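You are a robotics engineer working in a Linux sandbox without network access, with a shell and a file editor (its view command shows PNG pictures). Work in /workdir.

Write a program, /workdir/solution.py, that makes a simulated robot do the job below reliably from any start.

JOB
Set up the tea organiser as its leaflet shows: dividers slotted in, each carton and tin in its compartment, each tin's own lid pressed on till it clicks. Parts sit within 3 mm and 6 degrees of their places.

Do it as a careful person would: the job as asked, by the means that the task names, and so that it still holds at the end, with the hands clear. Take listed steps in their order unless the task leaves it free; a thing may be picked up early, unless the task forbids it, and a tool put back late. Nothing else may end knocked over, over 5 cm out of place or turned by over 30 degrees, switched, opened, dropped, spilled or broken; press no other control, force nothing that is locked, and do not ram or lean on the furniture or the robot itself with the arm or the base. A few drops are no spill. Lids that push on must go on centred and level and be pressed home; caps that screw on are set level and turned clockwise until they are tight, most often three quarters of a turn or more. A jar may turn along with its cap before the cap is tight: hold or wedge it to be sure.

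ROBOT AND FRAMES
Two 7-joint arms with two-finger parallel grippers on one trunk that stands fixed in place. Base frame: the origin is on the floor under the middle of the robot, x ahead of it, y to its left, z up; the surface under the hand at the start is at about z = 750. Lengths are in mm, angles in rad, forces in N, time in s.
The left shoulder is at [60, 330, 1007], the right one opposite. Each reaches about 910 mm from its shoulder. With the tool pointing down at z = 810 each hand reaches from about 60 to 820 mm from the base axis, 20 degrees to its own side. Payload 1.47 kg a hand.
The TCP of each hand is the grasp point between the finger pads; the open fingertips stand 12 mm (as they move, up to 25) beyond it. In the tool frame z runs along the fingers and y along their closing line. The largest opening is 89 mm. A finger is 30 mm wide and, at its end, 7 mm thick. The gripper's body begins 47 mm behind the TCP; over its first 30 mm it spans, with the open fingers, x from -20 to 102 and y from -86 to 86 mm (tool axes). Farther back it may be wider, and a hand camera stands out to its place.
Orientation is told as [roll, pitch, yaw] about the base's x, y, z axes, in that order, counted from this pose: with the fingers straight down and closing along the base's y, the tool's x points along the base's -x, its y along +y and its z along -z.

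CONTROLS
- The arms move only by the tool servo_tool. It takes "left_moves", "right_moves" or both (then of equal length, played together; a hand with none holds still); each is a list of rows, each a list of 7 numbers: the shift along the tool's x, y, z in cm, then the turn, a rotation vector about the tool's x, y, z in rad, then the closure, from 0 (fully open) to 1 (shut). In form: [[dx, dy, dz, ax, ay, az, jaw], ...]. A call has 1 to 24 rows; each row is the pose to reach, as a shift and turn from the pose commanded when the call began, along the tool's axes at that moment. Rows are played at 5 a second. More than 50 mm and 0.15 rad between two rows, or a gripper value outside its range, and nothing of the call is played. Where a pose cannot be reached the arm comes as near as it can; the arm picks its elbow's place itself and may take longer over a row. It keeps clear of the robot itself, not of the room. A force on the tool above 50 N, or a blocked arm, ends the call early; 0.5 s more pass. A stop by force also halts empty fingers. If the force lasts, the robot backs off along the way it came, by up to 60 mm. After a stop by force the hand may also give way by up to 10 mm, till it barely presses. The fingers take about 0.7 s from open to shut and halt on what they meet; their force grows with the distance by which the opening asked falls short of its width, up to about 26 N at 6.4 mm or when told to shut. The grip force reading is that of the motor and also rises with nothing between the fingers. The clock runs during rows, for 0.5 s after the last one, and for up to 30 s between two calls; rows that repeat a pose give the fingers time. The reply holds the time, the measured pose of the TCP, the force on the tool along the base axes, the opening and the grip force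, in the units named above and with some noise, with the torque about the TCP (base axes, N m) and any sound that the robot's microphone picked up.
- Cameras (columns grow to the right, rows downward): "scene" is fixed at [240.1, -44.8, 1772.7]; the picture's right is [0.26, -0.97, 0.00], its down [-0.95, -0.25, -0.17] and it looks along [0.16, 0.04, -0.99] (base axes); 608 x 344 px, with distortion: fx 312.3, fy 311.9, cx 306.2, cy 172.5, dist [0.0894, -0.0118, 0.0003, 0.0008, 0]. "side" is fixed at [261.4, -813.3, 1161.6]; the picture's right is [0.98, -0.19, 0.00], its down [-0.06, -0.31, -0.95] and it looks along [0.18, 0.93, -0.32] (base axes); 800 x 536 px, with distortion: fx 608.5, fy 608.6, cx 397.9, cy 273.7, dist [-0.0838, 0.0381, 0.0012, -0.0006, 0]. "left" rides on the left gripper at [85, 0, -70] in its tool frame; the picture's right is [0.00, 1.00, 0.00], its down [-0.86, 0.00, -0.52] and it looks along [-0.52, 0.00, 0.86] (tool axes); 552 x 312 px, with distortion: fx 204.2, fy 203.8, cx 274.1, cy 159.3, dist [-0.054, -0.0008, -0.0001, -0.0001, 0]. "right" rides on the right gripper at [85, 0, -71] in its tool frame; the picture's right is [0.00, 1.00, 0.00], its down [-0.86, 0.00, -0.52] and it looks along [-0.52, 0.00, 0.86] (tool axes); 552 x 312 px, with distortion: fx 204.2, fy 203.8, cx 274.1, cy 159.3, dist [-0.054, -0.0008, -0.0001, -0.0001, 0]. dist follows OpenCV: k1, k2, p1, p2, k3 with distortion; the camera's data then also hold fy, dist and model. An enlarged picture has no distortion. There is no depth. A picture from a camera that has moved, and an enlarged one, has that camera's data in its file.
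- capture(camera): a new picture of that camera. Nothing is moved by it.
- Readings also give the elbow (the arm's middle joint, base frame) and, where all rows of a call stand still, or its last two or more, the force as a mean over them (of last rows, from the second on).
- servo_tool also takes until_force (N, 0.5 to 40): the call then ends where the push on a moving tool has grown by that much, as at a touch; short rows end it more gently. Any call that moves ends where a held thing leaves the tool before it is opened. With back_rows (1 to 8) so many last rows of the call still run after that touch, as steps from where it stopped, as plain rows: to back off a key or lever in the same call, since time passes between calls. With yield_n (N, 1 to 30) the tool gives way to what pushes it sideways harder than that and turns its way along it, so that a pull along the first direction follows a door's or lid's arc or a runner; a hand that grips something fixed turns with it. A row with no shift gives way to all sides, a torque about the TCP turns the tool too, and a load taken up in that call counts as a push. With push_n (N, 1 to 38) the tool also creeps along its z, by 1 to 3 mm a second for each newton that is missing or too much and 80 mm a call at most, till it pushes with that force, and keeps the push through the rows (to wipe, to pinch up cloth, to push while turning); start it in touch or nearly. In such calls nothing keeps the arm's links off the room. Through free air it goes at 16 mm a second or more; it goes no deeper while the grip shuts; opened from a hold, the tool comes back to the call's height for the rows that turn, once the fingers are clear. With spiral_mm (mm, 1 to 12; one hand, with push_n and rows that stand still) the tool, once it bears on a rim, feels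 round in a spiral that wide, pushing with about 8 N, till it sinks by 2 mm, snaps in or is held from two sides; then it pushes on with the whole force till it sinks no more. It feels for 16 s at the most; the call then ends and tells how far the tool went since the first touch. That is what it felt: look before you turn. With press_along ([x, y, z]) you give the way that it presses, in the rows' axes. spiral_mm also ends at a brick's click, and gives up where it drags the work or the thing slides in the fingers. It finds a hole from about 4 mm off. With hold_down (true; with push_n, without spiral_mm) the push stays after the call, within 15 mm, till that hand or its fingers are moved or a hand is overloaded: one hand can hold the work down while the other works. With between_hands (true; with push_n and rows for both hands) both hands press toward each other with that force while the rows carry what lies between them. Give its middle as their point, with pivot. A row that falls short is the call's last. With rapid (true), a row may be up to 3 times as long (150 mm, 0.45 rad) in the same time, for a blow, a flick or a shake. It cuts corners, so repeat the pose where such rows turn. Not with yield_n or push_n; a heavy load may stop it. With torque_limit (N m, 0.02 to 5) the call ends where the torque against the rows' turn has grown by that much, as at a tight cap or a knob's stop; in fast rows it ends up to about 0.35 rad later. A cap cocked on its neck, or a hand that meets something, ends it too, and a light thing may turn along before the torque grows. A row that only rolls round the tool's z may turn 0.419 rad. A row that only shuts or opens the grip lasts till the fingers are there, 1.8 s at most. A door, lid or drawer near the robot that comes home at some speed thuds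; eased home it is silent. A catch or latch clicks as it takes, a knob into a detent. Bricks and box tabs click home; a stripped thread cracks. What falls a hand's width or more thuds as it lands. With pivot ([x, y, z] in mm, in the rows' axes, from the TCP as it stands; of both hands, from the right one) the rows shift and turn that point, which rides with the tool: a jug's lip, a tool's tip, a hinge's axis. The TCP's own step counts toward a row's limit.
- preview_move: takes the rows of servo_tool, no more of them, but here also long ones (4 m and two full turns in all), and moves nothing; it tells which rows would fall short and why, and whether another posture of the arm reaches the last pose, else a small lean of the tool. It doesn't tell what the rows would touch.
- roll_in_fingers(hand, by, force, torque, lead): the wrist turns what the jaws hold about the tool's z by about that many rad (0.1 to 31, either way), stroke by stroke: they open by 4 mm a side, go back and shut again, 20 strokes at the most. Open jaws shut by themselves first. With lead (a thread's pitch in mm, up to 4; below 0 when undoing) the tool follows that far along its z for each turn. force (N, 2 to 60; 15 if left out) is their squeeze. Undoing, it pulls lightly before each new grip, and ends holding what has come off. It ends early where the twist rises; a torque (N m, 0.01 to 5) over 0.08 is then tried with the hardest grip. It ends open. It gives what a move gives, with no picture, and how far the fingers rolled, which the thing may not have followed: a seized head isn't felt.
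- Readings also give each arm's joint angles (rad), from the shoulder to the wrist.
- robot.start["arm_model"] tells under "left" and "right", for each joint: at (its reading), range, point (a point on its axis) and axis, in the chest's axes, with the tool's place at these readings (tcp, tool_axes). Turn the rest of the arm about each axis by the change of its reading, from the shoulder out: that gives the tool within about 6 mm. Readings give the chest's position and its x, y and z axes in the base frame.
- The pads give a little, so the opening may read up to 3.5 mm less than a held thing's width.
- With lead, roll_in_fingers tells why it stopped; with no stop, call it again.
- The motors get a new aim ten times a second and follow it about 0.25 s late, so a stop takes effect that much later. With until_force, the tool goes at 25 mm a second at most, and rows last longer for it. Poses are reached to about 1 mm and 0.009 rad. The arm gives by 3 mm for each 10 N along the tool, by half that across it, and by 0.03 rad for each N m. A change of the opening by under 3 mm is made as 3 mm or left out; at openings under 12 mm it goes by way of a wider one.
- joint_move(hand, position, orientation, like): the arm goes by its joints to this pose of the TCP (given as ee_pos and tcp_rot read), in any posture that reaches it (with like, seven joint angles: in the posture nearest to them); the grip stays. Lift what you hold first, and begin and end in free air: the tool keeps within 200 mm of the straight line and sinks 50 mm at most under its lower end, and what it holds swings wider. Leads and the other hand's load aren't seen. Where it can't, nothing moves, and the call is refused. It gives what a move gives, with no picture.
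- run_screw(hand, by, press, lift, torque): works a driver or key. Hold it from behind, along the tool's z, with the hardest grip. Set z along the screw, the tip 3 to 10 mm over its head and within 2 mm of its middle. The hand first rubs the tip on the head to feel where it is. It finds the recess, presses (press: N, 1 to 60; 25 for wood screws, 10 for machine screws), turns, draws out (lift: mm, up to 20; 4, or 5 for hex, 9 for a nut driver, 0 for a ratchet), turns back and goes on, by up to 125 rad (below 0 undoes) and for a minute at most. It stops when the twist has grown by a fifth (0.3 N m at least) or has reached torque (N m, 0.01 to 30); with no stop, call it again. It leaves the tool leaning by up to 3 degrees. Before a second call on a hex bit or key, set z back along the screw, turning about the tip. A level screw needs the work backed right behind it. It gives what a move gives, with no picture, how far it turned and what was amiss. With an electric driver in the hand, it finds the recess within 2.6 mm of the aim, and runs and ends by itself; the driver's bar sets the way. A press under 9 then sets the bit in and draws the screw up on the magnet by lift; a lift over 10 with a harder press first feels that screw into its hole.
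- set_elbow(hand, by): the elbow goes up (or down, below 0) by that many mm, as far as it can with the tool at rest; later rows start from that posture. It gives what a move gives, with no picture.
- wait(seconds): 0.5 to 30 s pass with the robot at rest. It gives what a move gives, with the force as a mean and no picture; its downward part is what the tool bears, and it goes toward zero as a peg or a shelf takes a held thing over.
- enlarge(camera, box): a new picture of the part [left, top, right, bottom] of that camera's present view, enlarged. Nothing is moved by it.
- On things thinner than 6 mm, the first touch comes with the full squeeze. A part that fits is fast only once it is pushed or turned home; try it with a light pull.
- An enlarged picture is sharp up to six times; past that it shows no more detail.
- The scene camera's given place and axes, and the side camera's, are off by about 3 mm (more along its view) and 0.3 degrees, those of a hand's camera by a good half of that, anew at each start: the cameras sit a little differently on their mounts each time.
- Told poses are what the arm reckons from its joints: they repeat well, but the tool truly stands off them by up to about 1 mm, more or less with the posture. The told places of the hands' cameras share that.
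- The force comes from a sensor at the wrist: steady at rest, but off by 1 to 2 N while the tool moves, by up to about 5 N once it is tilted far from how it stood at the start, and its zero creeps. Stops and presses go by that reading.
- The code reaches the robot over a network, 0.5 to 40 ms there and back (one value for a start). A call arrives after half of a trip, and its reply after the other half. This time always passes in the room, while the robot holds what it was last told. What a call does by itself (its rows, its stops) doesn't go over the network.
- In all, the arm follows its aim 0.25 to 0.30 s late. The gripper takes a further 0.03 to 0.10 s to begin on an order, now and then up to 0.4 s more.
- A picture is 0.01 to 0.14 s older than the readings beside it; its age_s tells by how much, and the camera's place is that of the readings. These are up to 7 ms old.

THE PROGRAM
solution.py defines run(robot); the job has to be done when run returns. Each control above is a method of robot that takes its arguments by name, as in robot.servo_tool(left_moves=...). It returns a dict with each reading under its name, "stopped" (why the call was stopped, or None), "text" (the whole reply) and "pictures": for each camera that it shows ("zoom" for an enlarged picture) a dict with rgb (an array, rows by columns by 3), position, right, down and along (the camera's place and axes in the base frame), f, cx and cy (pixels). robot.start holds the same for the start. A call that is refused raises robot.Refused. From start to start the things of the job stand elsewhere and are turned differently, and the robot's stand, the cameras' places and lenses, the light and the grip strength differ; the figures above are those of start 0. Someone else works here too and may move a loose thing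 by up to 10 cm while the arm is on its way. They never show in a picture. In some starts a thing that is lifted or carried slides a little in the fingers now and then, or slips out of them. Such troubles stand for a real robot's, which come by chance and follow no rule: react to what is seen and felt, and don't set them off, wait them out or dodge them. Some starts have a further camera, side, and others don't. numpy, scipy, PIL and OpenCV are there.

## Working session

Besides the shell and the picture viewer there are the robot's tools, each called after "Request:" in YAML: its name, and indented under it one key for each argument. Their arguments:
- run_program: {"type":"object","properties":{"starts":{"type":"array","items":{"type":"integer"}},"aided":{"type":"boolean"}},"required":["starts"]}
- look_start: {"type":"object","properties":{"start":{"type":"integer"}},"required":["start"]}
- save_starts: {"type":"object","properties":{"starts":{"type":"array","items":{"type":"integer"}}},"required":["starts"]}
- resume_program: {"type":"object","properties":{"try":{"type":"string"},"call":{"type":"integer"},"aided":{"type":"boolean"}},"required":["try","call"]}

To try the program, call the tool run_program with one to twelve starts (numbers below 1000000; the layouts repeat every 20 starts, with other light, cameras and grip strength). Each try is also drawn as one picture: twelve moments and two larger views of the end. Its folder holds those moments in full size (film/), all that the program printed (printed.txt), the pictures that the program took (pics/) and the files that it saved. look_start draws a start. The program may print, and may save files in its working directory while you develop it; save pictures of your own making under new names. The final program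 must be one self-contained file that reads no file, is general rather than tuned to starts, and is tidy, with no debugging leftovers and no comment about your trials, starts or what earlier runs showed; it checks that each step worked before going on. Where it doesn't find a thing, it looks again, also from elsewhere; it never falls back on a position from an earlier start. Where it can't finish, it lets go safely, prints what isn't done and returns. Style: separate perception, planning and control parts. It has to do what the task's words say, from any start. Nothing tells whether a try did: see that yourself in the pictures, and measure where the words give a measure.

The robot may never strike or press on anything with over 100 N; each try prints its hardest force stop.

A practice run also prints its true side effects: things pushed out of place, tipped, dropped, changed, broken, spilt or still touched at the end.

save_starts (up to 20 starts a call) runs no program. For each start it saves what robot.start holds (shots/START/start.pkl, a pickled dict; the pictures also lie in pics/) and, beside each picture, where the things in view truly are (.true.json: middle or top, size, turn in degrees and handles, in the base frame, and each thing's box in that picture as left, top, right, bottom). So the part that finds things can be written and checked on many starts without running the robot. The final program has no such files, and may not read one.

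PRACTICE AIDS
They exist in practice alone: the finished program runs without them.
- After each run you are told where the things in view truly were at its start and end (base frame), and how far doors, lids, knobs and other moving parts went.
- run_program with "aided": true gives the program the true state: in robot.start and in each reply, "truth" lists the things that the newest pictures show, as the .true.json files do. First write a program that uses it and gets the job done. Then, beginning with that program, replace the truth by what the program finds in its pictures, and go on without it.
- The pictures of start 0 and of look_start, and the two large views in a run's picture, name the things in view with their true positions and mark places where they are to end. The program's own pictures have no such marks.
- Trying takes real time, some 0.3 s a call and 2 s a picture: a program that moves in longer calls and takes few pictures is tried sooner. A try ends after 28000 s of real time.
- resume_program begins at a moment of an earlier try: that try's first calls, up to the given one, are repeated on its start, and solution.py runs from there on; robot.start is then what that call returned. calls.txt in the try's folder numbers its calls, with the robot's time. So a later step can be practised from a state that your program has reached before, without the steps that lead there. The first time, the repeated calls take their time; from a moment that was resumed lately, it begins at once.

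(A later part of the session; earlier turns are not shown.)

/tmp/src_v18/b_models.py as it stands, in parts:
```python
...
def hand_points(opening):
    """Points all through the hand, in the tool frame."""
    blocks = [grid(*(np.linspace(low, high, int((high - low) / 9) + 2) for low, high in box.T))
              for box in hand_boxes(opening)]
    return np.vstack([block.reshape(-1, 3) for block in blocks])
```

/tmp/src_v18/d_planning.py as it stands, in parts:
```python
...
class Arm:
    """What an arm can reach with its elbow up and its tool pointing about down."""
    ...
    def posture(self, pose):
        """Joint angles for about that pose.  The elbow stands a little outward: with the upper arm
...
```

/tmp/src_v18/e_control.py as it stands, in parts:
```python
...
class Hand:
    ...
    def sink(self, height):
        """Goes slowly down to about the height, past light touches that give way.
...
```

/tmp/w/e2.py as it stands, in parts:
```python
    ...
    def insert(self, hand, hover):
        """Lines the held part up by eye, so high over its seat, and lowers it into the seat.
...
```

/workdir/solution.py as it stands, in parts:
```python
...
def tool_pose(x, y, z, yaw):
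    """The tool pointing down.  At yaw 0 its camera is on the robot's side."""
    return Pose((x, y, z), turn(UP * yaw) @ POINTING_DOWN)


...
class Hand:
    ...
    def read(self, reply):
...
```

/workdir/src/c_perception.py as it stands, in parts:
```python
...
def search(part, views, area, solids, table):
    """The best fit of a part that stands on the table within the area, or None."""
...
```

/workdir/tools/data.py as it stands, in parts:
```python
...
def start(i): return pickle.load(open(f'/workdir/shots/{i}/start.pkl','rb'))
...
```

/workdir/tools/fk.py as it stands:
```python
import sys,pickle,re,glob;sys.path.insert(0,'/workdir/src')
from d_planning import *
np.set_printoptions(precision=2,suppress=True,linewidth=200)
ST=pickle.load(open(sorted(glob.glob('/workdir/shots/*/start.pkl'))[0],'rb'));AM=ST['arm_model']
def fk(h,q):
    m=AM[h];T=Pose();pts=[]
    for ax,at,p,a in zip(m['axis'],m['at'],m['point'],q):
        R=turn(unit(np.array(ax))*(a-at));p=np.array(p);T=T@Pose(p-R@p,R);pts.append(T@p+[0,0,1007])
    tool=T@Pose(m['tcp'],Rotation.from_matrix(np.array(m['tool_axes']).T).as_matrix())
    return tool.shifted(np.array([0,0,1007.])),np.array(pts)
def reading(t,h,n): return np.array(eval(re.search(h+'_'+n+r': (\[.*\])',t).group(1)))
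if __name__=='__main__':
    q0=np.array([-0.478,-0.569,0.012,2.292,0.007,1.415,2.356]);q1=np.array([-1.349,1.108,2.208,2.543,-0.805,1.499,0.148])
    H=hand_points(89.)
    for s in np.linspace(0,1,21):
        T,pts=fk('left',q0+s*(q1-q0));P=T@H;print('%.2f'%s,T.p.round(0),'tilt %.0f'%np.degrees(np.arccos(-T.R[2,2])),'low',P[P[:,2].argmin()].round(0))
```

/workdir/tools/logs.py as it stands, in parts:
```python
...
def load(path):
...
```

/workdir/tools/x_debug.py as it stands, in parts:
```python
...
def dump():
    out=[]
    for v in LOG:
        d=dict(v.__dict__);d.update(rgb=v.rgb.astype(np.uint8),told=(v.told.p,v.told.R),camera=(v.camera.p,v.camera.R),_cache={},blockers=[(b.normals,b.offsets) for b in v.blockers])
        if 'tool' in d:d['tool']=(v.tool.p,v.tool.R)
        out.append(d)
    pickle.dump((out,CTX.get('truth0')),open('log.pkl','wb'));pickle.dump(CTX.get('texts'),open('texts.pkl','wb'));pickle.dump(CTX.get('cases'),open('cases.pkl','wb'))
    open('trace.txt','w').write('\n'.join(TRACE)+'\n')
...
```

```bash
cd /workdir && cat > tools/t_sink.py <<'EOF'
import sys;sys.path.insert(0,'/workdir/tools')
from fk import *
H=hand_points(89.)[::7]
rows=[]
for d in sorted(glob.glob('/workdir/runs/*/texts.pkl'))[-45:]:
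    d=d[:-10];T=pickle.load(open(d+'/texts.pkl','rb'))
    if not T: continue
    J={int(l.split()[0]):l.split()[3] for l in open(d+'/trace.txt') if len(l.split())>4 and l.split()[2]=='j'}
    ks=sorted(T)
    for a,b in zip(ks,ks[1:]):
        if b in J:
            h={'l':'left','r':'right'}[J[b]];q0,q1=(reading(T[k],h,'joint angles') for k in(a,b))
            path=[fk(h,q0+s*(q1-q0))[0] for s in np.linspace(0,1,13)]
            z=[p.p[2] for p in path];low=min((p@H)[:,2].min() for p in path)
            dt=float(re.search(r'clock: ([\d.]+)',T[b]).group(1))-float(re.search(r'clock: ([\d.]+)',T[a]).group(1))
            rows.append((d.split('/')[-1],b,h,path[0].p,path[-1].p,q0,q1,min(z[0],z[-1])-min(z),low,dt,max(np.degrees(np.arccos(-p.R[2,2])) for p in path)))
pickle.dump(rows,open('/tmp/sink.pkl','wb'))
S=np.array([r[7] for r in rows]);L=np.array([r[8] for r in rows]);print(len(rows))
print('sink hist',np.histogram(S,[0,5,10,20,30,40,50,75,100,150,400])[0])
print('low hist',np.histogram(L,[0,800,850,870,890,900,910,920,930,2000])[0])
D=np.array([abs(r[6]-r[5]) for r in rows])
for lo,hi in ((0,.5),(.5,1),(1,1.3),(1.3,1.6),(1.6,2),(2,2.5),(2.5,9)):
    m=(D[:,2]>=lo)&(D[:,2]<hi);print('dq3',lo,hi,m.sum(),'max sink %.0f'%S[m].max(initial=0),'min low %.0f'%L[m].min(initial=2000),'n low<890',(L[m]<890).sum())
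for r in sorted(rows,key=lambda r:r[8])[:260:8]: print(r[0],r[1],r[2][0],r[3].round(),r[4].round(),r[5][:3],r[6][:3],'sink %.0f low %.0f dt %.1f tilt %.0f'%r[7:])
EOF
python3 tools/t_sink.py
```

```text
3075
sink hist [2134  217  173   63   35   29   37   44  244   99]
low hist [  54  162   35   31   29  109  140  165 2350]
dq3 0 0.5 1328 max sink 76 min low 908 n low<890 0
dq3 0.5 1 954 max sink 52 min low 877 n low<890 2
dq3 1 1.3 148 max sink 77 min low 855 n low<890 10
dq3 1.3 1.6 131 max sink 226 min low 765 n low<890 3
dq3 1.6 2 115 max sink 196 min low 776 n low<890 33
dq3 2 2.5 182 max sink 219 min low 763 n low<890 118
dq3 2.5 9 217 max sink 181 min low 755 n low<890 116
080_start136 264 r [ 340. -470. 1059.] [ 269. -255.  949.] [-0.21 -0.58 -0.19] [-1.55  1.51  2.36] sink 133 low 755 dt 5.9 tilt 62
046_start85 197 l [ 340.  470. 1060.] [329. 212. 949.] [-0.21 -0.58 -0.19] [-1.75  0.91  2.34] sink 132 low 772 dt 3.6 tilt 43
080_start137 344 l [389. 313. 970.] [320. 317. 969.] [-2.38  0.6   2.53] [-0.62 -0.9   0.53] sink 151 low 776 dt 3.4 tilt 40
045_start76 191 l [ 340.  470. 1060.] [308. 180. 949.] [-0.21 -0.58 -0.19] [-1.68  0.89  2.38] sink 132 low 780 dt 3.6 tilt 42
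080_start137 380 l [392. 284. 969.] [324. 337. 970.] [-2.25  0.58  2.5 ] [-0.67 -0.87  0.51] sink 149 low 784 dt 3.6 tilt 38
080_start137 310 l [355. 341. 968.] [ 340.  470. 1060.] [-2.05  1.03  2.3 ] [-0.62 -0.58  0.12] sink 136 low 787 dt 11.8 tilt 44
081_start137 298 r [ 340. -470. 1059.] [ 298. -235.  949.] [-0.33 -0.57 -0.1 ] [-1.94  0.99  2.48] sink 134 low 792 dt 5.3 tilt 45
081_start137 387 r [ 340. -470. 1060.] [ 352. -264.  969.] [-0.42 -0.56 -0.04] [-2.34  0.68  2.65] sink 132 low 804 dt 3.8 tilt 36
081_start35 261 r [ 340. -470. 1060.] [ 285. -115.  950.] [-0.43 -0.57 -0.03] [-1.69  0.66  2.54] sink 119 low 807 dt 5.8 tilt 35
041_start64 271 r [ 340. -469. 1060.] [ 366. -258.  949.] [-0.21 -0.58 -0.19] [-2.25  0.64  2.56] sink 119 low 811 dt 5.3 tilt 35
063_start121 262 r [ 341. -469. 1060.] [ 374. -175.  950.] [-0.21 -0.58 -0.19] [-1.7   0.62  2.28] sink 111 low 819 dt 6.2 tilt 33
041_start65 55 r [ 340. -469. 1060.] [321. -82. 949.] [-0.42 -0.57 -0.03] [-1.62  0.46  2.45] sink 100 low 821 dt 3.6 tilt 29
051_start86 111 r [ 430.  -80. 1110.] [ 340. -470. 1060.] [-1.52  0.85  2.14] [-0.12 -0.6  -0.26] sink 215 low 825 dt 3.7 tilt 45
081_start137 225 l [ 341.  470. 1060.] [315.  64. 948.] [-0.62 -0.57  0.12] [-1.42  0.48  2.31] sink 94 low 830 dt 5.2 tilt 28
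054_start88 48 l [ 340.  470. 1060.] [427. 263. 969.] [-0.42 -0.57 -0.03] [-2.09  0.47  2.37] sink 106 low 835 dt 3.4 tilt 28
052_start92 260 r [ 370. -106.  969.] [ 340. -469. 1061.] [-1.53  0.47  2.27] [-0.42 -0.57 -0.03] sink 102 low 837 dt 13.9 tilt 28
080_start137 460 r [ 274. -110. 1061.] [ 340. -469. 1059.] [-1.68  0.69  2.67] [-0.09 -0.6  -0.28] sink 181 low 840 dt 4.1 tilt 37
076_start81 8 r [ 275. -110. 1060.] [ 340. -469. 1059.] [-1.68  0.68  2.67] [-0.09 -0.6  -0.28] sink 181 low 840 dt 4.1 tilt 37
081_start137 8 r [ 275. -111. 1060.] [ 340. -470. 1060.] [-1.68  0.68  2.67] [-0.09 -0.6  -0.28] sink 181 low 840 dt 4.1 tilt 37
080_start137 316 r [ 275. -110. 1060.] [ 341. -470. 1060.] [-1.68  0.68  2.67] [-0.09 -0.6  -0.28] sink 181 low 840 dt 4.3 tilt 37
045_start79 8 r [ 276. -110. 1061.] [ 340. -470. 1060.] [-1.68  0.69  2.67] [-0.09 -0.59 -0.28] sink 181 low 840 dt 4.2 tilt 37
046_start82 8 r [ 275. -110. 1060.] [ 340. -470. 1060.] [-1.68  0.68  2.67] [-0.09 -0.6  -0.28] sink 181 low 840 dt 4.0 tilt 37
080_start100 8 r [ 275. -110. 1060.] [ 340. -470. 1060.] [-1.68  0.68  2.67] [-0.09 -0.59 -0.28] sink 180 low 841 dt 4.1 tilt 37
081_start58 8 r [ 274. -110. 1060.] [ 340. -470. 1061.] [-1.69  0.68  2.68] [-0.09 -0.6  -0.27] sink 181 low 841 dt 4.1 tilt 37
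080_start137 298 r [ 274. -110. 1060.] [ 340. -471. 1060.] [-1.68  0.68  2.67] [-0.09 -0.59 -0.28] sink 180 low 841 dt 5.1 tilt 37
051_start86 8 r [ 275. -110. 1060.] [ 340. -470. 1060.] [-1.68  0.68  2.67] [-0.08 -0.59 -0.28] sink 180 low 841 dt 4.4 tilt 37
046_start83 48 l [ 340.  470. 1060.] [446. 274. 969.] [-0.42 -0.57 -0.03] [-2.04  0.42  2.29] sink 97 low 847 dt 3.3 tilt 27
052_start89 292 r [340. -65. 969.] [ 340. -470. 1060.] [-1.61  0.38  2.44] [-0.6  -0.57  0.1 ] sink 98 low 850 dt 13.0 tilt 26
066_start131 48 l [ 340.  471. 1060.] [459. 261. 969.] [-0.44 -0.57 -0.02] [-1.94  0.38  2.21] sink 88 low 856 dt 3.2 tilt 25
080_start136 319 l [ 340.  470. 1060.] [412. 113. 949.] [-0.42 -0.56 -0.03] [-1.36  0.41  2.02] sink 72 low 861 dt 4.7 tilt 25
046_start83 55 r [ 340. -470. 1060.] [333. -10. 949.] [-0.42 -0.57 -0.03] [-1.12  0.31  2.07] sink 63 low 865 dt 3.1 tilt 23
052_start87 218 l [ 341.  469. 1060.] [380.  46. 949.] [-0.59 -0.57  0.09] [-1.17  0.32  1.98] sink 58 low 868 dt 5.2 tilt 22
052_start89 216 r [362. -38. 950.] [329.  -8. 969.] [-0.41 -0.33  1.09] [-1.1   0.37  2.08] sink 52 low 877 dt 2.4 tilt 11
```

```bash
cd /workdir && grep -h "FAILED\|DROP" runs/039_start58/trace.txt runs/040_start58/trace.txt | cut -c1-120; for r in 039 040; do awk '$3=="j" && $4=="l"' runs/${r}_start58/trace.txt | sed -n 8,11p | cut -c1-170; done; python3 - <<'EOF'
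import sys;sys.path.insert(0,'/workdir/tools')
from logs import *
V,T=load('/workdir/runs/081_start58/log.pkl')
print([t for t in T if t['name']=='large paper cup'])
v=[v for v in V if v.call==174][0];print([t for t in v.truth if 'cup' in t['name'] or 'sweet' in t['name']])
EOF
```

```text
440 t658 MOVE FAILED red lid it does not go in
458 t700 MOVE FAILED red lid the fingers did not close on it
504 t802 MOVE FAILED red lid it slipped out of the fingers
523 t0 MOVE FAILED red lid it was not found
541 t0 MOVE FAILED red lid it was not found
559 t0 MOVE FAILED red lid it was not found
577 t0 MOVE FAILED red lid it was not found
595 t0 MOVE FAILED red lid it was not found
613 t0 MOVE FAILED red lid it was not found
631 t0 MOVE FAILED red lid it was not found
649 t0 MOVE FAILED red lid it was not found
667 t0 MOVE FAILED red lid it was not found
685 t0 MOVE FAILED red lid it was not found
703 t0 MOVE FAILED red lid it was not found
172 t0 MOVE FAILED sweetener carton it is not where it was seen
212 t327 MOVE FAILED sugar carton it slipped out of the fingers
29 t58    j l 0  [339.9, 470.2, 1060.1] [-0.002, -0.005, -0.316] w 88.9 F [0.2, -0.1, 0.0] [0.02, 0.03, 0.02] q [-0.5 -0.6  0.   2.4]   
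180 t264    j l 0  [313.3, 168.2, 949.5] [-0.001, -0.004, 0.384] w 88.9 F [-0.1, 0.4, 0.1] [-0.06, -0.02, 0.01] q [-1.9  0.7  2.6 -1.8]   
201 t294    j l 0  [450.4, 121.5, 948.6] [0.0, -0.002, 0.049] w 56.9 F [-0.4, 0.1, 0.1] [0.0, -0.05, 0.01] q [-1.3  0.3  1.8 -2.3]   
220 t319    j l 0  [556.0, 138.2, 949.1] [0.003, -0.002, 2.452] w 56.6 F [-0.2, 0.0, -0.2] [-0.01, -0.02, 0.01] q [-0.4  0.3  0.9 -0.1]   
29 t59    j l 0  [341.1, 469.6, 1059.9] [0.0, 0.0, -0.314] w 88.9 F [0.1, -0.2, 0.0] [0.04, 0.01, 0.01] q [-0.5 -0.6  0.   2.4]   
168 t259    j l 0  [313.8, 168.3, 949.0] [0.0, 0.0, 0.389] w 88.9 F [-0.1, 0.1, 0.0] [-0.01, -0.02, 0.01] q [-1.9  0.7  2.6 -1.8]   
175 t268    j l 0  [269.7, 144.7, 969.7] [0.002, -0.003, 0.323] w 88.9 F [0.0, 0.1, 0.2] [-0.04, -0.01, 0.01] q [-1.8  0.8  2.6 -1.7]   
177 t272    j l 0  [356.4, 141.3, 968.7] [0.002, -0.002, 2.575] w 88.9 F [-0.3, 0.3, 0.2] [-0.05, -0.03, 0.01] q [-1.8  0.5  2.4  0.3]   
[{'name': 'large paper cup', 'centre': [343.0, 290.0, 796.0], 'size': [80.0, 80.0, 92.0], 'yaw': -43.0, 'tilt': 180, 'foot_top_z': [750.0, 842.0]}]
[{'name': 'sweetener carton', 'centre': [313.0, 168.0, 784.0], 'size': [52.0, 52.0, 68.0], 'yaw': 112.0, 'tilt': 0, 'foot_top_z': [750.0, 818.0]}, {'name': 'large paper cup', 'centre': [378.0, 278.0, 796.0], 'size': [80.0, 80.0, 92.0], 'yaw': -94.0, 'tilt': 180, 'foot_top_z': [750.0, 842.0]}, {'name': 'medium paper cup', 'centre': [503.0, 265.0, 789.0], 'size': [72.0, 72.0, 78.0], 'yaw': -70.0, 'tilt': 0, 'foot_top_z': [750.0, 828.0]}]
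```

```bash
cd /workdir && sed -n 170,176p runs/081_start58/calls.txt | cut -c1-330; cat > /tmp/probe.py <<'EOF'
def run(robot):
    def cups(r): print([(t['centre'],t['yaw']) for t in r['truth'] if t['name']=='large paper cup'],r['clock'],r['left_joint angles'])
    cups(robot.capture(camera='scene'))
    r=robot.joint_move(hand='left',position=POS,orientation=ORI,like=LIKE);print(r['text'][-500:])
    cups(robot.capture(camera='left'))
EOF
python3 - <<'EOF'
import sys;sys.path.insert(0,'/workdir/src')
from d_planning import *
p=tool_pose(313.6,168.2,949,1.969);print(Arm(1).posture(p))
open('/workdir/solution.py','w').write('POS=[313.6,168.2,949.0];ORI=[0,0,1.972];LIKE=%r\n'%Arm(1).posture(p)+open('/tmp/probe.py').read())
EOF
```

```text
170 261.9 s joint_move
171 261.9 s enlarge
172 266.2 s joint_move
173 271.1 s joint_move
174 271.1 s enlarge
175 272.4 s servo_tool
176 276.8 s servo_tool
[-1.9603313969507636, 0.694905775438967, 2.5282334251139424, 1.9, -0.3, 1.2, -0.6046906254266142]
```

Request:
resume_program:
  try: "081_start58"
  call: 172
  aided: true

```text
start 58: the program crashed; ended at 266 s after 1 calls; force stops 0; side effects: none; picture: runs/082_start58/film.png
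truly, at the start (base frame, mm): tea organiser middle [482.0, -43.0, 771.0], turned -83.0 degrees; long divider middle [361.0, -24.0, 772.0], turned -89.0 degrees; short divider middle [291.0, -25.0, 772.0], turned -89.0 degrees; short divider middle [326.0, -25.0, 772.0], turned -89.0 degrees; red tea tin middle [308.0, -191.0, 783.0], turned 107.0 degrees; green tea tin middle [339.0, -272.0, 783.0], turned -8.0 degrees; blue tea tin middle [583.0, -225.0, 783.0], turned 35.0 degrees; sugar carton middle [451.0, 121.0, 794.0], turned -88.0 degrees; stirrer carton middle [555.0, 139.0, 806.0], turned -130.0 degrees; sweetener carton middle [313.0, 168.0, 784.0], turned 112.0 degrees; red tin lid middle [629.0, -137.0, 755.0], turned -107.0 degrees; green tin lid middle [462.0, -254.0, 755.0], turned -65.0 degrees; blue tin lid middle [623.0, -21.0, 755.0], turned -3.0 degrees; large paper cup middle [343.0, 290.0, 796.0], turned -43.0 degrees; medium paper cup middle [503.0, 265.0, 789.0], turned -70.0 degrees; medium paper cup middle [463.0, 360.0, 789.0], turned -43.0 degrees
truly, at the end (base frame, mm): tea organiser middle [482.0, -43.0, 771.0], turned -83.0 degrees; long divider middle [482.0, -43.0, 774.0], turned -83.0 degrees; short divider middle [486.0, -75.0, 774.0], turned -173.0 degrees; short divider middle [478.0, -10.0, 774.0], turned -173.0 degrees; red tea tin middle [308.0, -191.0, 783.0], turned 107.0 degrees; green tea tin middle [339.0, -272.0, 783.0], turned -8.0 degrees; blue tea tin middle [583.0, -225.0, 783.0], turned 35.0 degrees; sugar carton middle [451.0, 121.0, 794.0], turned -88.0 degrees; stirrer carton middle [555.0, 139.0, 806.0], turned -130.0 degrees; sweetener carton middle [313.0, 168.0, 784.0], turned 112.0 degrees; red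 tin lid middle [629.0, -137.0, 755.0], turned -107.0 degrees; green tin lid middle [462.0, -254.0, 755.0], turned -65.0 degrees; blue tin lid middle [623.0, -21.0, 755.0], turned -3.0 degrees; small paper cup middle [338.0, 410.0, 780.0], turned -43.0 degrees; large paper cup middle [343.0, 545.0, 783.0], turned 47.0 degrees; large paper cup middle [343.0, 290.0, 796.0], turned -43.0 degrees
Traceback (most recent call last):
  File "solution.py", line 4, in run
    cups(robot.capture(camera='scene'))
    ~~~~^^^^^^^^^^^^^^^^^^^^^^^^^^^^^^^
  File "solution.py", line 3, in cups
    def cups(r): print([(t['centre'],t['yaw']) for t in r['truth'] if t['name']=='large paper cup'],r['clock'],r['left_joint angles'])
                                                                                                    ~^^^^^^^^^
KeyError: 'clock'
```

```bash
cd /workdir && sed -i "s/,r\['clock'\],r\['left_joint angles'\])/)/; s/print(r\['text'\]\[-500:\])/print(r['clock'],r['left_joint angles'],r['text'][-200:])/" solution.py && cat solution.py
```

```text
POS=[313.6,168.2,949.0];ORI=[0,0,1.972];LIKE=[-1.9603313969507636, 0.694905775438967, 2.5282334251139424, 1.9, -0.3, 1.2, -0.6046906254266142]
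def run(robot):
    def cups(r): print([(t['centre'],t['yaw']) for t in r['truth'] if t['name']=='large paper cup'])
    cups(robot.capture(camera='scene'))
    r=robot.joint_move(hand='left',position=POS,orientation=ORI,like=LIKE);print(r['clock'],r['left_joint angles'],r['text'][-200:])
    cups(robot.capture(camera='left'))
```

Request:
resume_program:
  try: "081_start58"
  call: 172
  aided: true

```text
start 58: the program ran to its end; ended at 271 s after 3 calls; force stops 0; side effects: none; picture: runs/083_start58/film.png
truly, at the start (base frame, mm): tea organiser middle [482.0, -43.0, 771.0], turned -83.0 degrees; long divider middle [361.0, -24.0, 772.0], turned -89.0 degrees; short divider middle [291.0, -25.0, 772.0], turned -89.0 degrees; short divider middle [326.0, -25.0, 772.0], turned -89.0 degrees; red tea tin middle [308.0, -191.0, 783.0], turned 107.0 degrees; green tea tin middle [339.0, -272.0, 783.0], turned -8.0 degrees; blue tea tin middle [583.0, -225.0, 783.0], turned 35.0 degrees; sugar carton middle [451.0, 121.0, 794.0], turned -88.0 degrees; stirrer carton middle [555.0, 139.0, 806.0], turned -130.0 degrees; sweetener carton middle [313.0, 168.0, 784.0], turned 112.0 degrees; red tin lid middle [629.0, -137.0, 755.0], turned -107.0 degrees; green tin lid middle [462.0, -254.0, 755.0], turned -65.0 degrees; blue tin lid middle [623.0, -21.0, 755.0], turned -3.0 degrees; large paper cup middle [343.0, 290.0, 796.0], turned -43.0 degrees; medium paper cup middle [503.0, 265.0, 789.0], turned -70.0 degrees; medium paper cup middle [463.0, 360.0, 789.0], turned -43.0 degrees
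truly, at the end (base frame, mm): tea organiser middle [482.0, -43.0, 771.0], turned -83.0 degrees; long divider middle [482.0, -43.0, 774.0], turned -83.0 degrees; short divider middle [486.0, -75.0, 774.0], turned -173.0 degrees; short divider middle [478.0, -10.0, 774.0], turned -173.0 degrees; red tea tin middle [308.0, -191.0, 783.0], turned 107.0 degrees; green tea tin middle [339.0, -272.0, 783.0], turned -8.0 degrees; blue tea tin middle [583.0, -225.0, 783.0], turned 35.0 degrees; sugar carton middle [451.0, 121.0, 794.0], turned -88.0 degrees; stirrer carton middle [555.0, 139.0, 806.0], turned -130.0 degrees; sweetener carton middle [313.0, 168.0, 784.0], turned 112.0 degrees; red tin lid middle [629.0, -137.0, 755.0], turned -107.0 degrees; green tin lid middle [462.0, -254.0, 755.0], turned -65.0 degrees; blue tin lid middle [623.0, -21.0, 755.0], turned -3.0 degrees; large paper cup middle [343.0, 290.0, 796.0], turned -43.0 degrees; divider stand middle [326.0, -25.0, 757.0], turned -89.0 degrees; medium paper cup middle [503.0, 265.0, 789.0], turned -70.0 degrees
[([343.0, 545.0, 783.0], 47.0), ([343.0, 290.0, 796.0], -43.0)]
270.7 [-1.354, 1.101, 2.211, 2.543, -0.799, 1.497, 0.152] t angles: [-0.215, -0.579, -0.187, 2.29, -0.101, 1.426, -1.991]
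right_elbow: [-57.0, -315.0, 1280.0]
chest position: [0.1, -0.2, 1007.0]
chest axes: [[1.0, 0.0, 0.0], [0.0, 1.0, 0.0], [0.0, 0.0, 1.0]]
[([343.0, 290.0, 796.0], -43.0)]
```

```bash
cd /workdir && cat > solution.py <<'EOF'
def run(robot):
    r=robot.capture(camera='left')
    print([(t['centre'],t['yaw']) for t in r['truth'] if t['name']=='large paper cup'],robot.start['clock'],robot.start['left_joint angles'])
EOF
```

```text
(no output)
```

Request:
resume_program:
  try: "081_start58"
  call: 173
  aided: true

```text
start 58: the program ran to its end; ended at 271 s after 1 calls; force stops 0; side effects: stack large1 was pushed out of place; picture: runs/084_start58/film.png
truly, at the start (base frame, mm): tea organiser middle [482.0, -43.0, 771.0], turned -83.0 degrees; long divider middle [361.0, -24.0, 772.0], turned -89.0 degrees; short divider middle [291.0, -25.0, 772.0], turned -89.0 degrees; short divider middle [326.0, -25.0, 772.0], turned -89.0 degrees; red tea tin middle [308.0, -191.0, 783.0], turned 107.0 degrees; green tea tin middle [339.0, -272.0, 783.0], turned -8.0 degrees; blue tea tin middle [583.0, -225.0, 783.0], turned 35.0 degrees; sugar carton middle [451.0, 121.0, 794.0], turned -88.0 degrees; stirrer carton middle [555.0, 139.0, 806.0], turned -130.0 degrees; sweetener carton middle [313.0, 168.0, 784.0], turned 112.0 degrees; red tin lid middle [629.0, -137.0, 755.0], turned -107.0 degrees; green tin lid middle [462.0, -254.0, 755.0], turned -65.0 degrees; blue tin lid middle [623.0, -21.0, 755.0], turned -3.0 degrees; large paper cup middle [343.0, 290.0, 796.0], turned -43.0 degrees; medium paper cup middle [503.0, 265.0, 789.0], turned -70.0 degrees; medium paper cup middle [463.0, 360.0, 789.0], turned -43.0 degrees
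truly, at the end (base frame, mm): tea organiser middle [482.0, -43.0, 771.0], turned -83.0 degrees; long divider middle [482.0, -43.0, 774.0], turned -83.0 degrees; short divider middle [486.0, -75.0, 774.0], turned -173.0 degrees; short divider middle [478.0, -10.0, 774.0], turned -173.0 degrees; red tea tin middle [308.0, -191.0, 783.0], turned 107.0 degrees; green tea tin middle [339.0, -272.0, 783.0], turned -8.0 degrees; blue tea tin middle [583.0, -225.0, 783.0], turned 35.0 degrees; sugar carton middle [451.0, 121.0, 794.0], turned -88.0 degrees; stirrer carton middle [555.0, 139.0, 806.0], turned -130.0 degrees; sweetener carton middle [313.0, 168.0, 784.0], turned 112.0 degrees; red tin lid middle [629.0, -137.0, 755.0], turned -107.0 degrees; green tin lid middle [462.0, -254.0, 755.0], turned -65.0 degrees; blue tin lid middle [623.0, -21.0, 755.0], turned -3.0 degrees; large paper cup middle [378.0, 278.0, 796.0], turned -94.0 degrees; divider stand middle [326.0, -25.0, 757.0], turned -89.0 degrees; medium paper cup middle [503.0, 265.0, 789.0], turned -70.0 degrees
[([378.0, 278.0, 796.0], -94.0)] 271.1 [-1.349, 1.108, 2.208, 2.543, -0.805, 1.499, 0.148]
```

```bash
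cd /workdir && cat > /tmp/sk.py <<'EOF'
import sys;sys.path.insert(0,'/workdir/tools')
from fk import *
rows=pickle.load(open('/tmp/sink.pkl','rb'))
S=np.array([r[7] for r in rows]);L=np.array([r[8] for r in rows]);Q0=np.array([r[5] for r in rows]);Q1=np.array([r[6] for r in rows])
Z=np.array([min(r[3][2],r[4][2]) for r in rows])
PQ=np.array([Arm(1 if r[2]=='left' else -1).posture(fk(r[2],r[6])[0]) for r in rows])
d=abs(PQ-Q0)
print('low-ended',(Z<1000).sum(),'sinkers>45',((S>45)&(Z<1000)).sum())
for name,m in [('dq3>%.1f'%t,d[:,2]>t) for t in (0.8,1.0,1.2,1.4)]+[('dq2>%.1f'%t,d[:,1]>t) for t in (0.5,0.6,0.7,0.8,0.9)]+[('prod>%.1f'%t,d[:,1]*d[:,2]>t) for t in (0.3,0.5,0.7,0.9,1.2)]:
    r=~m&(Z<1000);print(name,'flagged',(m&(Z<1000)).sum(),'left: sink>45',(S[r]>45).sum(),'max sink %.0f'%S[r].max(),'min low %.0f'%L[r].min())
m=(d[:,1]*d[:,2]>0.5)&(Z<1000)
rad=np.array([max(np.linalg.norm((r[k]-Arm(1 if r[2]=='left' else -1).shoulder)[:2]) for k in (3,4)) for r in rows])
print('radius of flagged',np.histogram(rad[m],[0,400,500,550,600,630,660,800])[0],'of sinkers',np.histogram(rad[(S>45)&(Z<1000)],[0,400,500,550,600,630,660,800])[0])
print('posture misses',np.histogram(abs(PQ-Q1)[:,:3].max(axis=1),[0,.2,.4,.6,1,2,9])[0])
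for i in np.nonzero(~m&(Z<1000)&(S>40))[0][:25]:
    r=rows[i];print(r[0],r[1],r[2][0],r[3].round(),r[4].round(),r[5][:3],r[6][:3],PQ[i,:3],'sink %.0f low %.0f dt %.1f tilt %.0f'%r[7:])
EOF
python3 /tmp/sk.py; grep -n "swing_to\|\.travel(" src/*.py
```

```text
low-ended 2596 sinkers>45 192
dq3>0.8 flagged 746 left: sink>45 1 max sink 51 min low 878
dq3>1.0 flagged 548 left: sink>45 4 max sink 61 min low 865
dq3>1.2 flagged 440 left: sink>45 9 max sink 76 min low 857
dq3>1.4 flagged 336 left: sink>45 10 max sink 77 min low 855
dq2>0.5 flagged 727 left: sink>45 3 max sink 51 min low 878
dq2>0.6 flagged 684 left: sink>45 9 max sink 92 min low 830
dq2>0.7 flagged 658 left: sink>45 10 max sink 92 min low 830
dq2>0.8 flagged 573 left: sink>45 13 max sink 92 min low 830
dq2>0.9 flagged 471 left: sink>45 28 max sink 92 min low 830
prod>0.3 flagged 734 left: sink>45 1 max sink 51 min low 878
prod>0.5 flagged 616 left: sink>45 2 max sink 51 min low 878
prod>0.7 flagged 551 left: sink>45 7 max sink 52 min low 877
prod>0.9 flagged 427 left: sink>45 12 max sink 76 min low 857
prod>1.2 flagged 286 left: sink>45 14 max sink 92 min low 830
radius of flagged [128 199 112 101  21  38  17] of sinkers [127  60   3   0   1   1   0]
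posture misses [1724  984  277   89    0    1]
045_start78 328 r [441.  18. 949.] [ 582. -225.  949.] [-0.42  1.07  1.72] [-0.63  0.35  0.94] [-0.86  0.46  1.05] sink 42 low 890 dt 6.0 tilt 8
046_start83 294 r [418.   5. 949.] [ 359. -235.  949.] [-0.44  0.27  1.29] [-1.64  1.    2.2 ] [-2.18  0.65  2.48] sink 47 low 881 dt 2.9 tilt 12
063_start93 136 l [429. -42. 949.] [256.  59. 948.] [-0.05  0.31  0.94] [-1.23  0.69  2.3 ] [-1.45  0.59  2.4 ] sink 41 low 891 dt 2.9 tilt 10
076_start82 241 l [552. -37. 948.] [703. 192. 949.] [-0.09  0.84  1.17] [0.2  0.71 0.01] [-0.3   0.82  0.51] sink 51 low 878 dt 3.3 tilt 7
081_start137 218 r [307.  64. 949.] [308.  15. 969.] [-0.13 -0.22  1.19] [-1.03  0.33  2.07] [-0.96  0.42  1.9 ] sink 40 low 893 dt 2.9 tilt 15
src/e_control.py:125:    def swing_to(self, pose):
src/e_control.py:145:        if not self.swing_to(goal):
src/e_control.py:153:            self.travel(route[-1])
src/e_control.py:160:            self.travel(self.arm.pose_at(self.arm.rest, self.arm.spin(self.aim)))
src/f_job.py:65:                hand.travel(tool_pose(x, y * side, 1060, yaw * side))
src/f_job.py:83:            hand.travel(pose)
src/f_job.py:147:            hand.travel(hand.arm.lookout(point, spin + turned))
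src/f_job.py:201:                hand.travel(min(sides, key=lambda pose: max(pose.R[:2, 0] @ ray for ray in rays)))
src/f_job.py:219:        hand.travel(start)
src/f_job.py:382:        hand.travel(start)
src/f_job.py:420:            if all(hand.swing_to(pose) for hand, pose in waiting.items()):
src/f_job.py:451:            hand.travel(hand.arm.pose_at(MEETING, 0.0))
```

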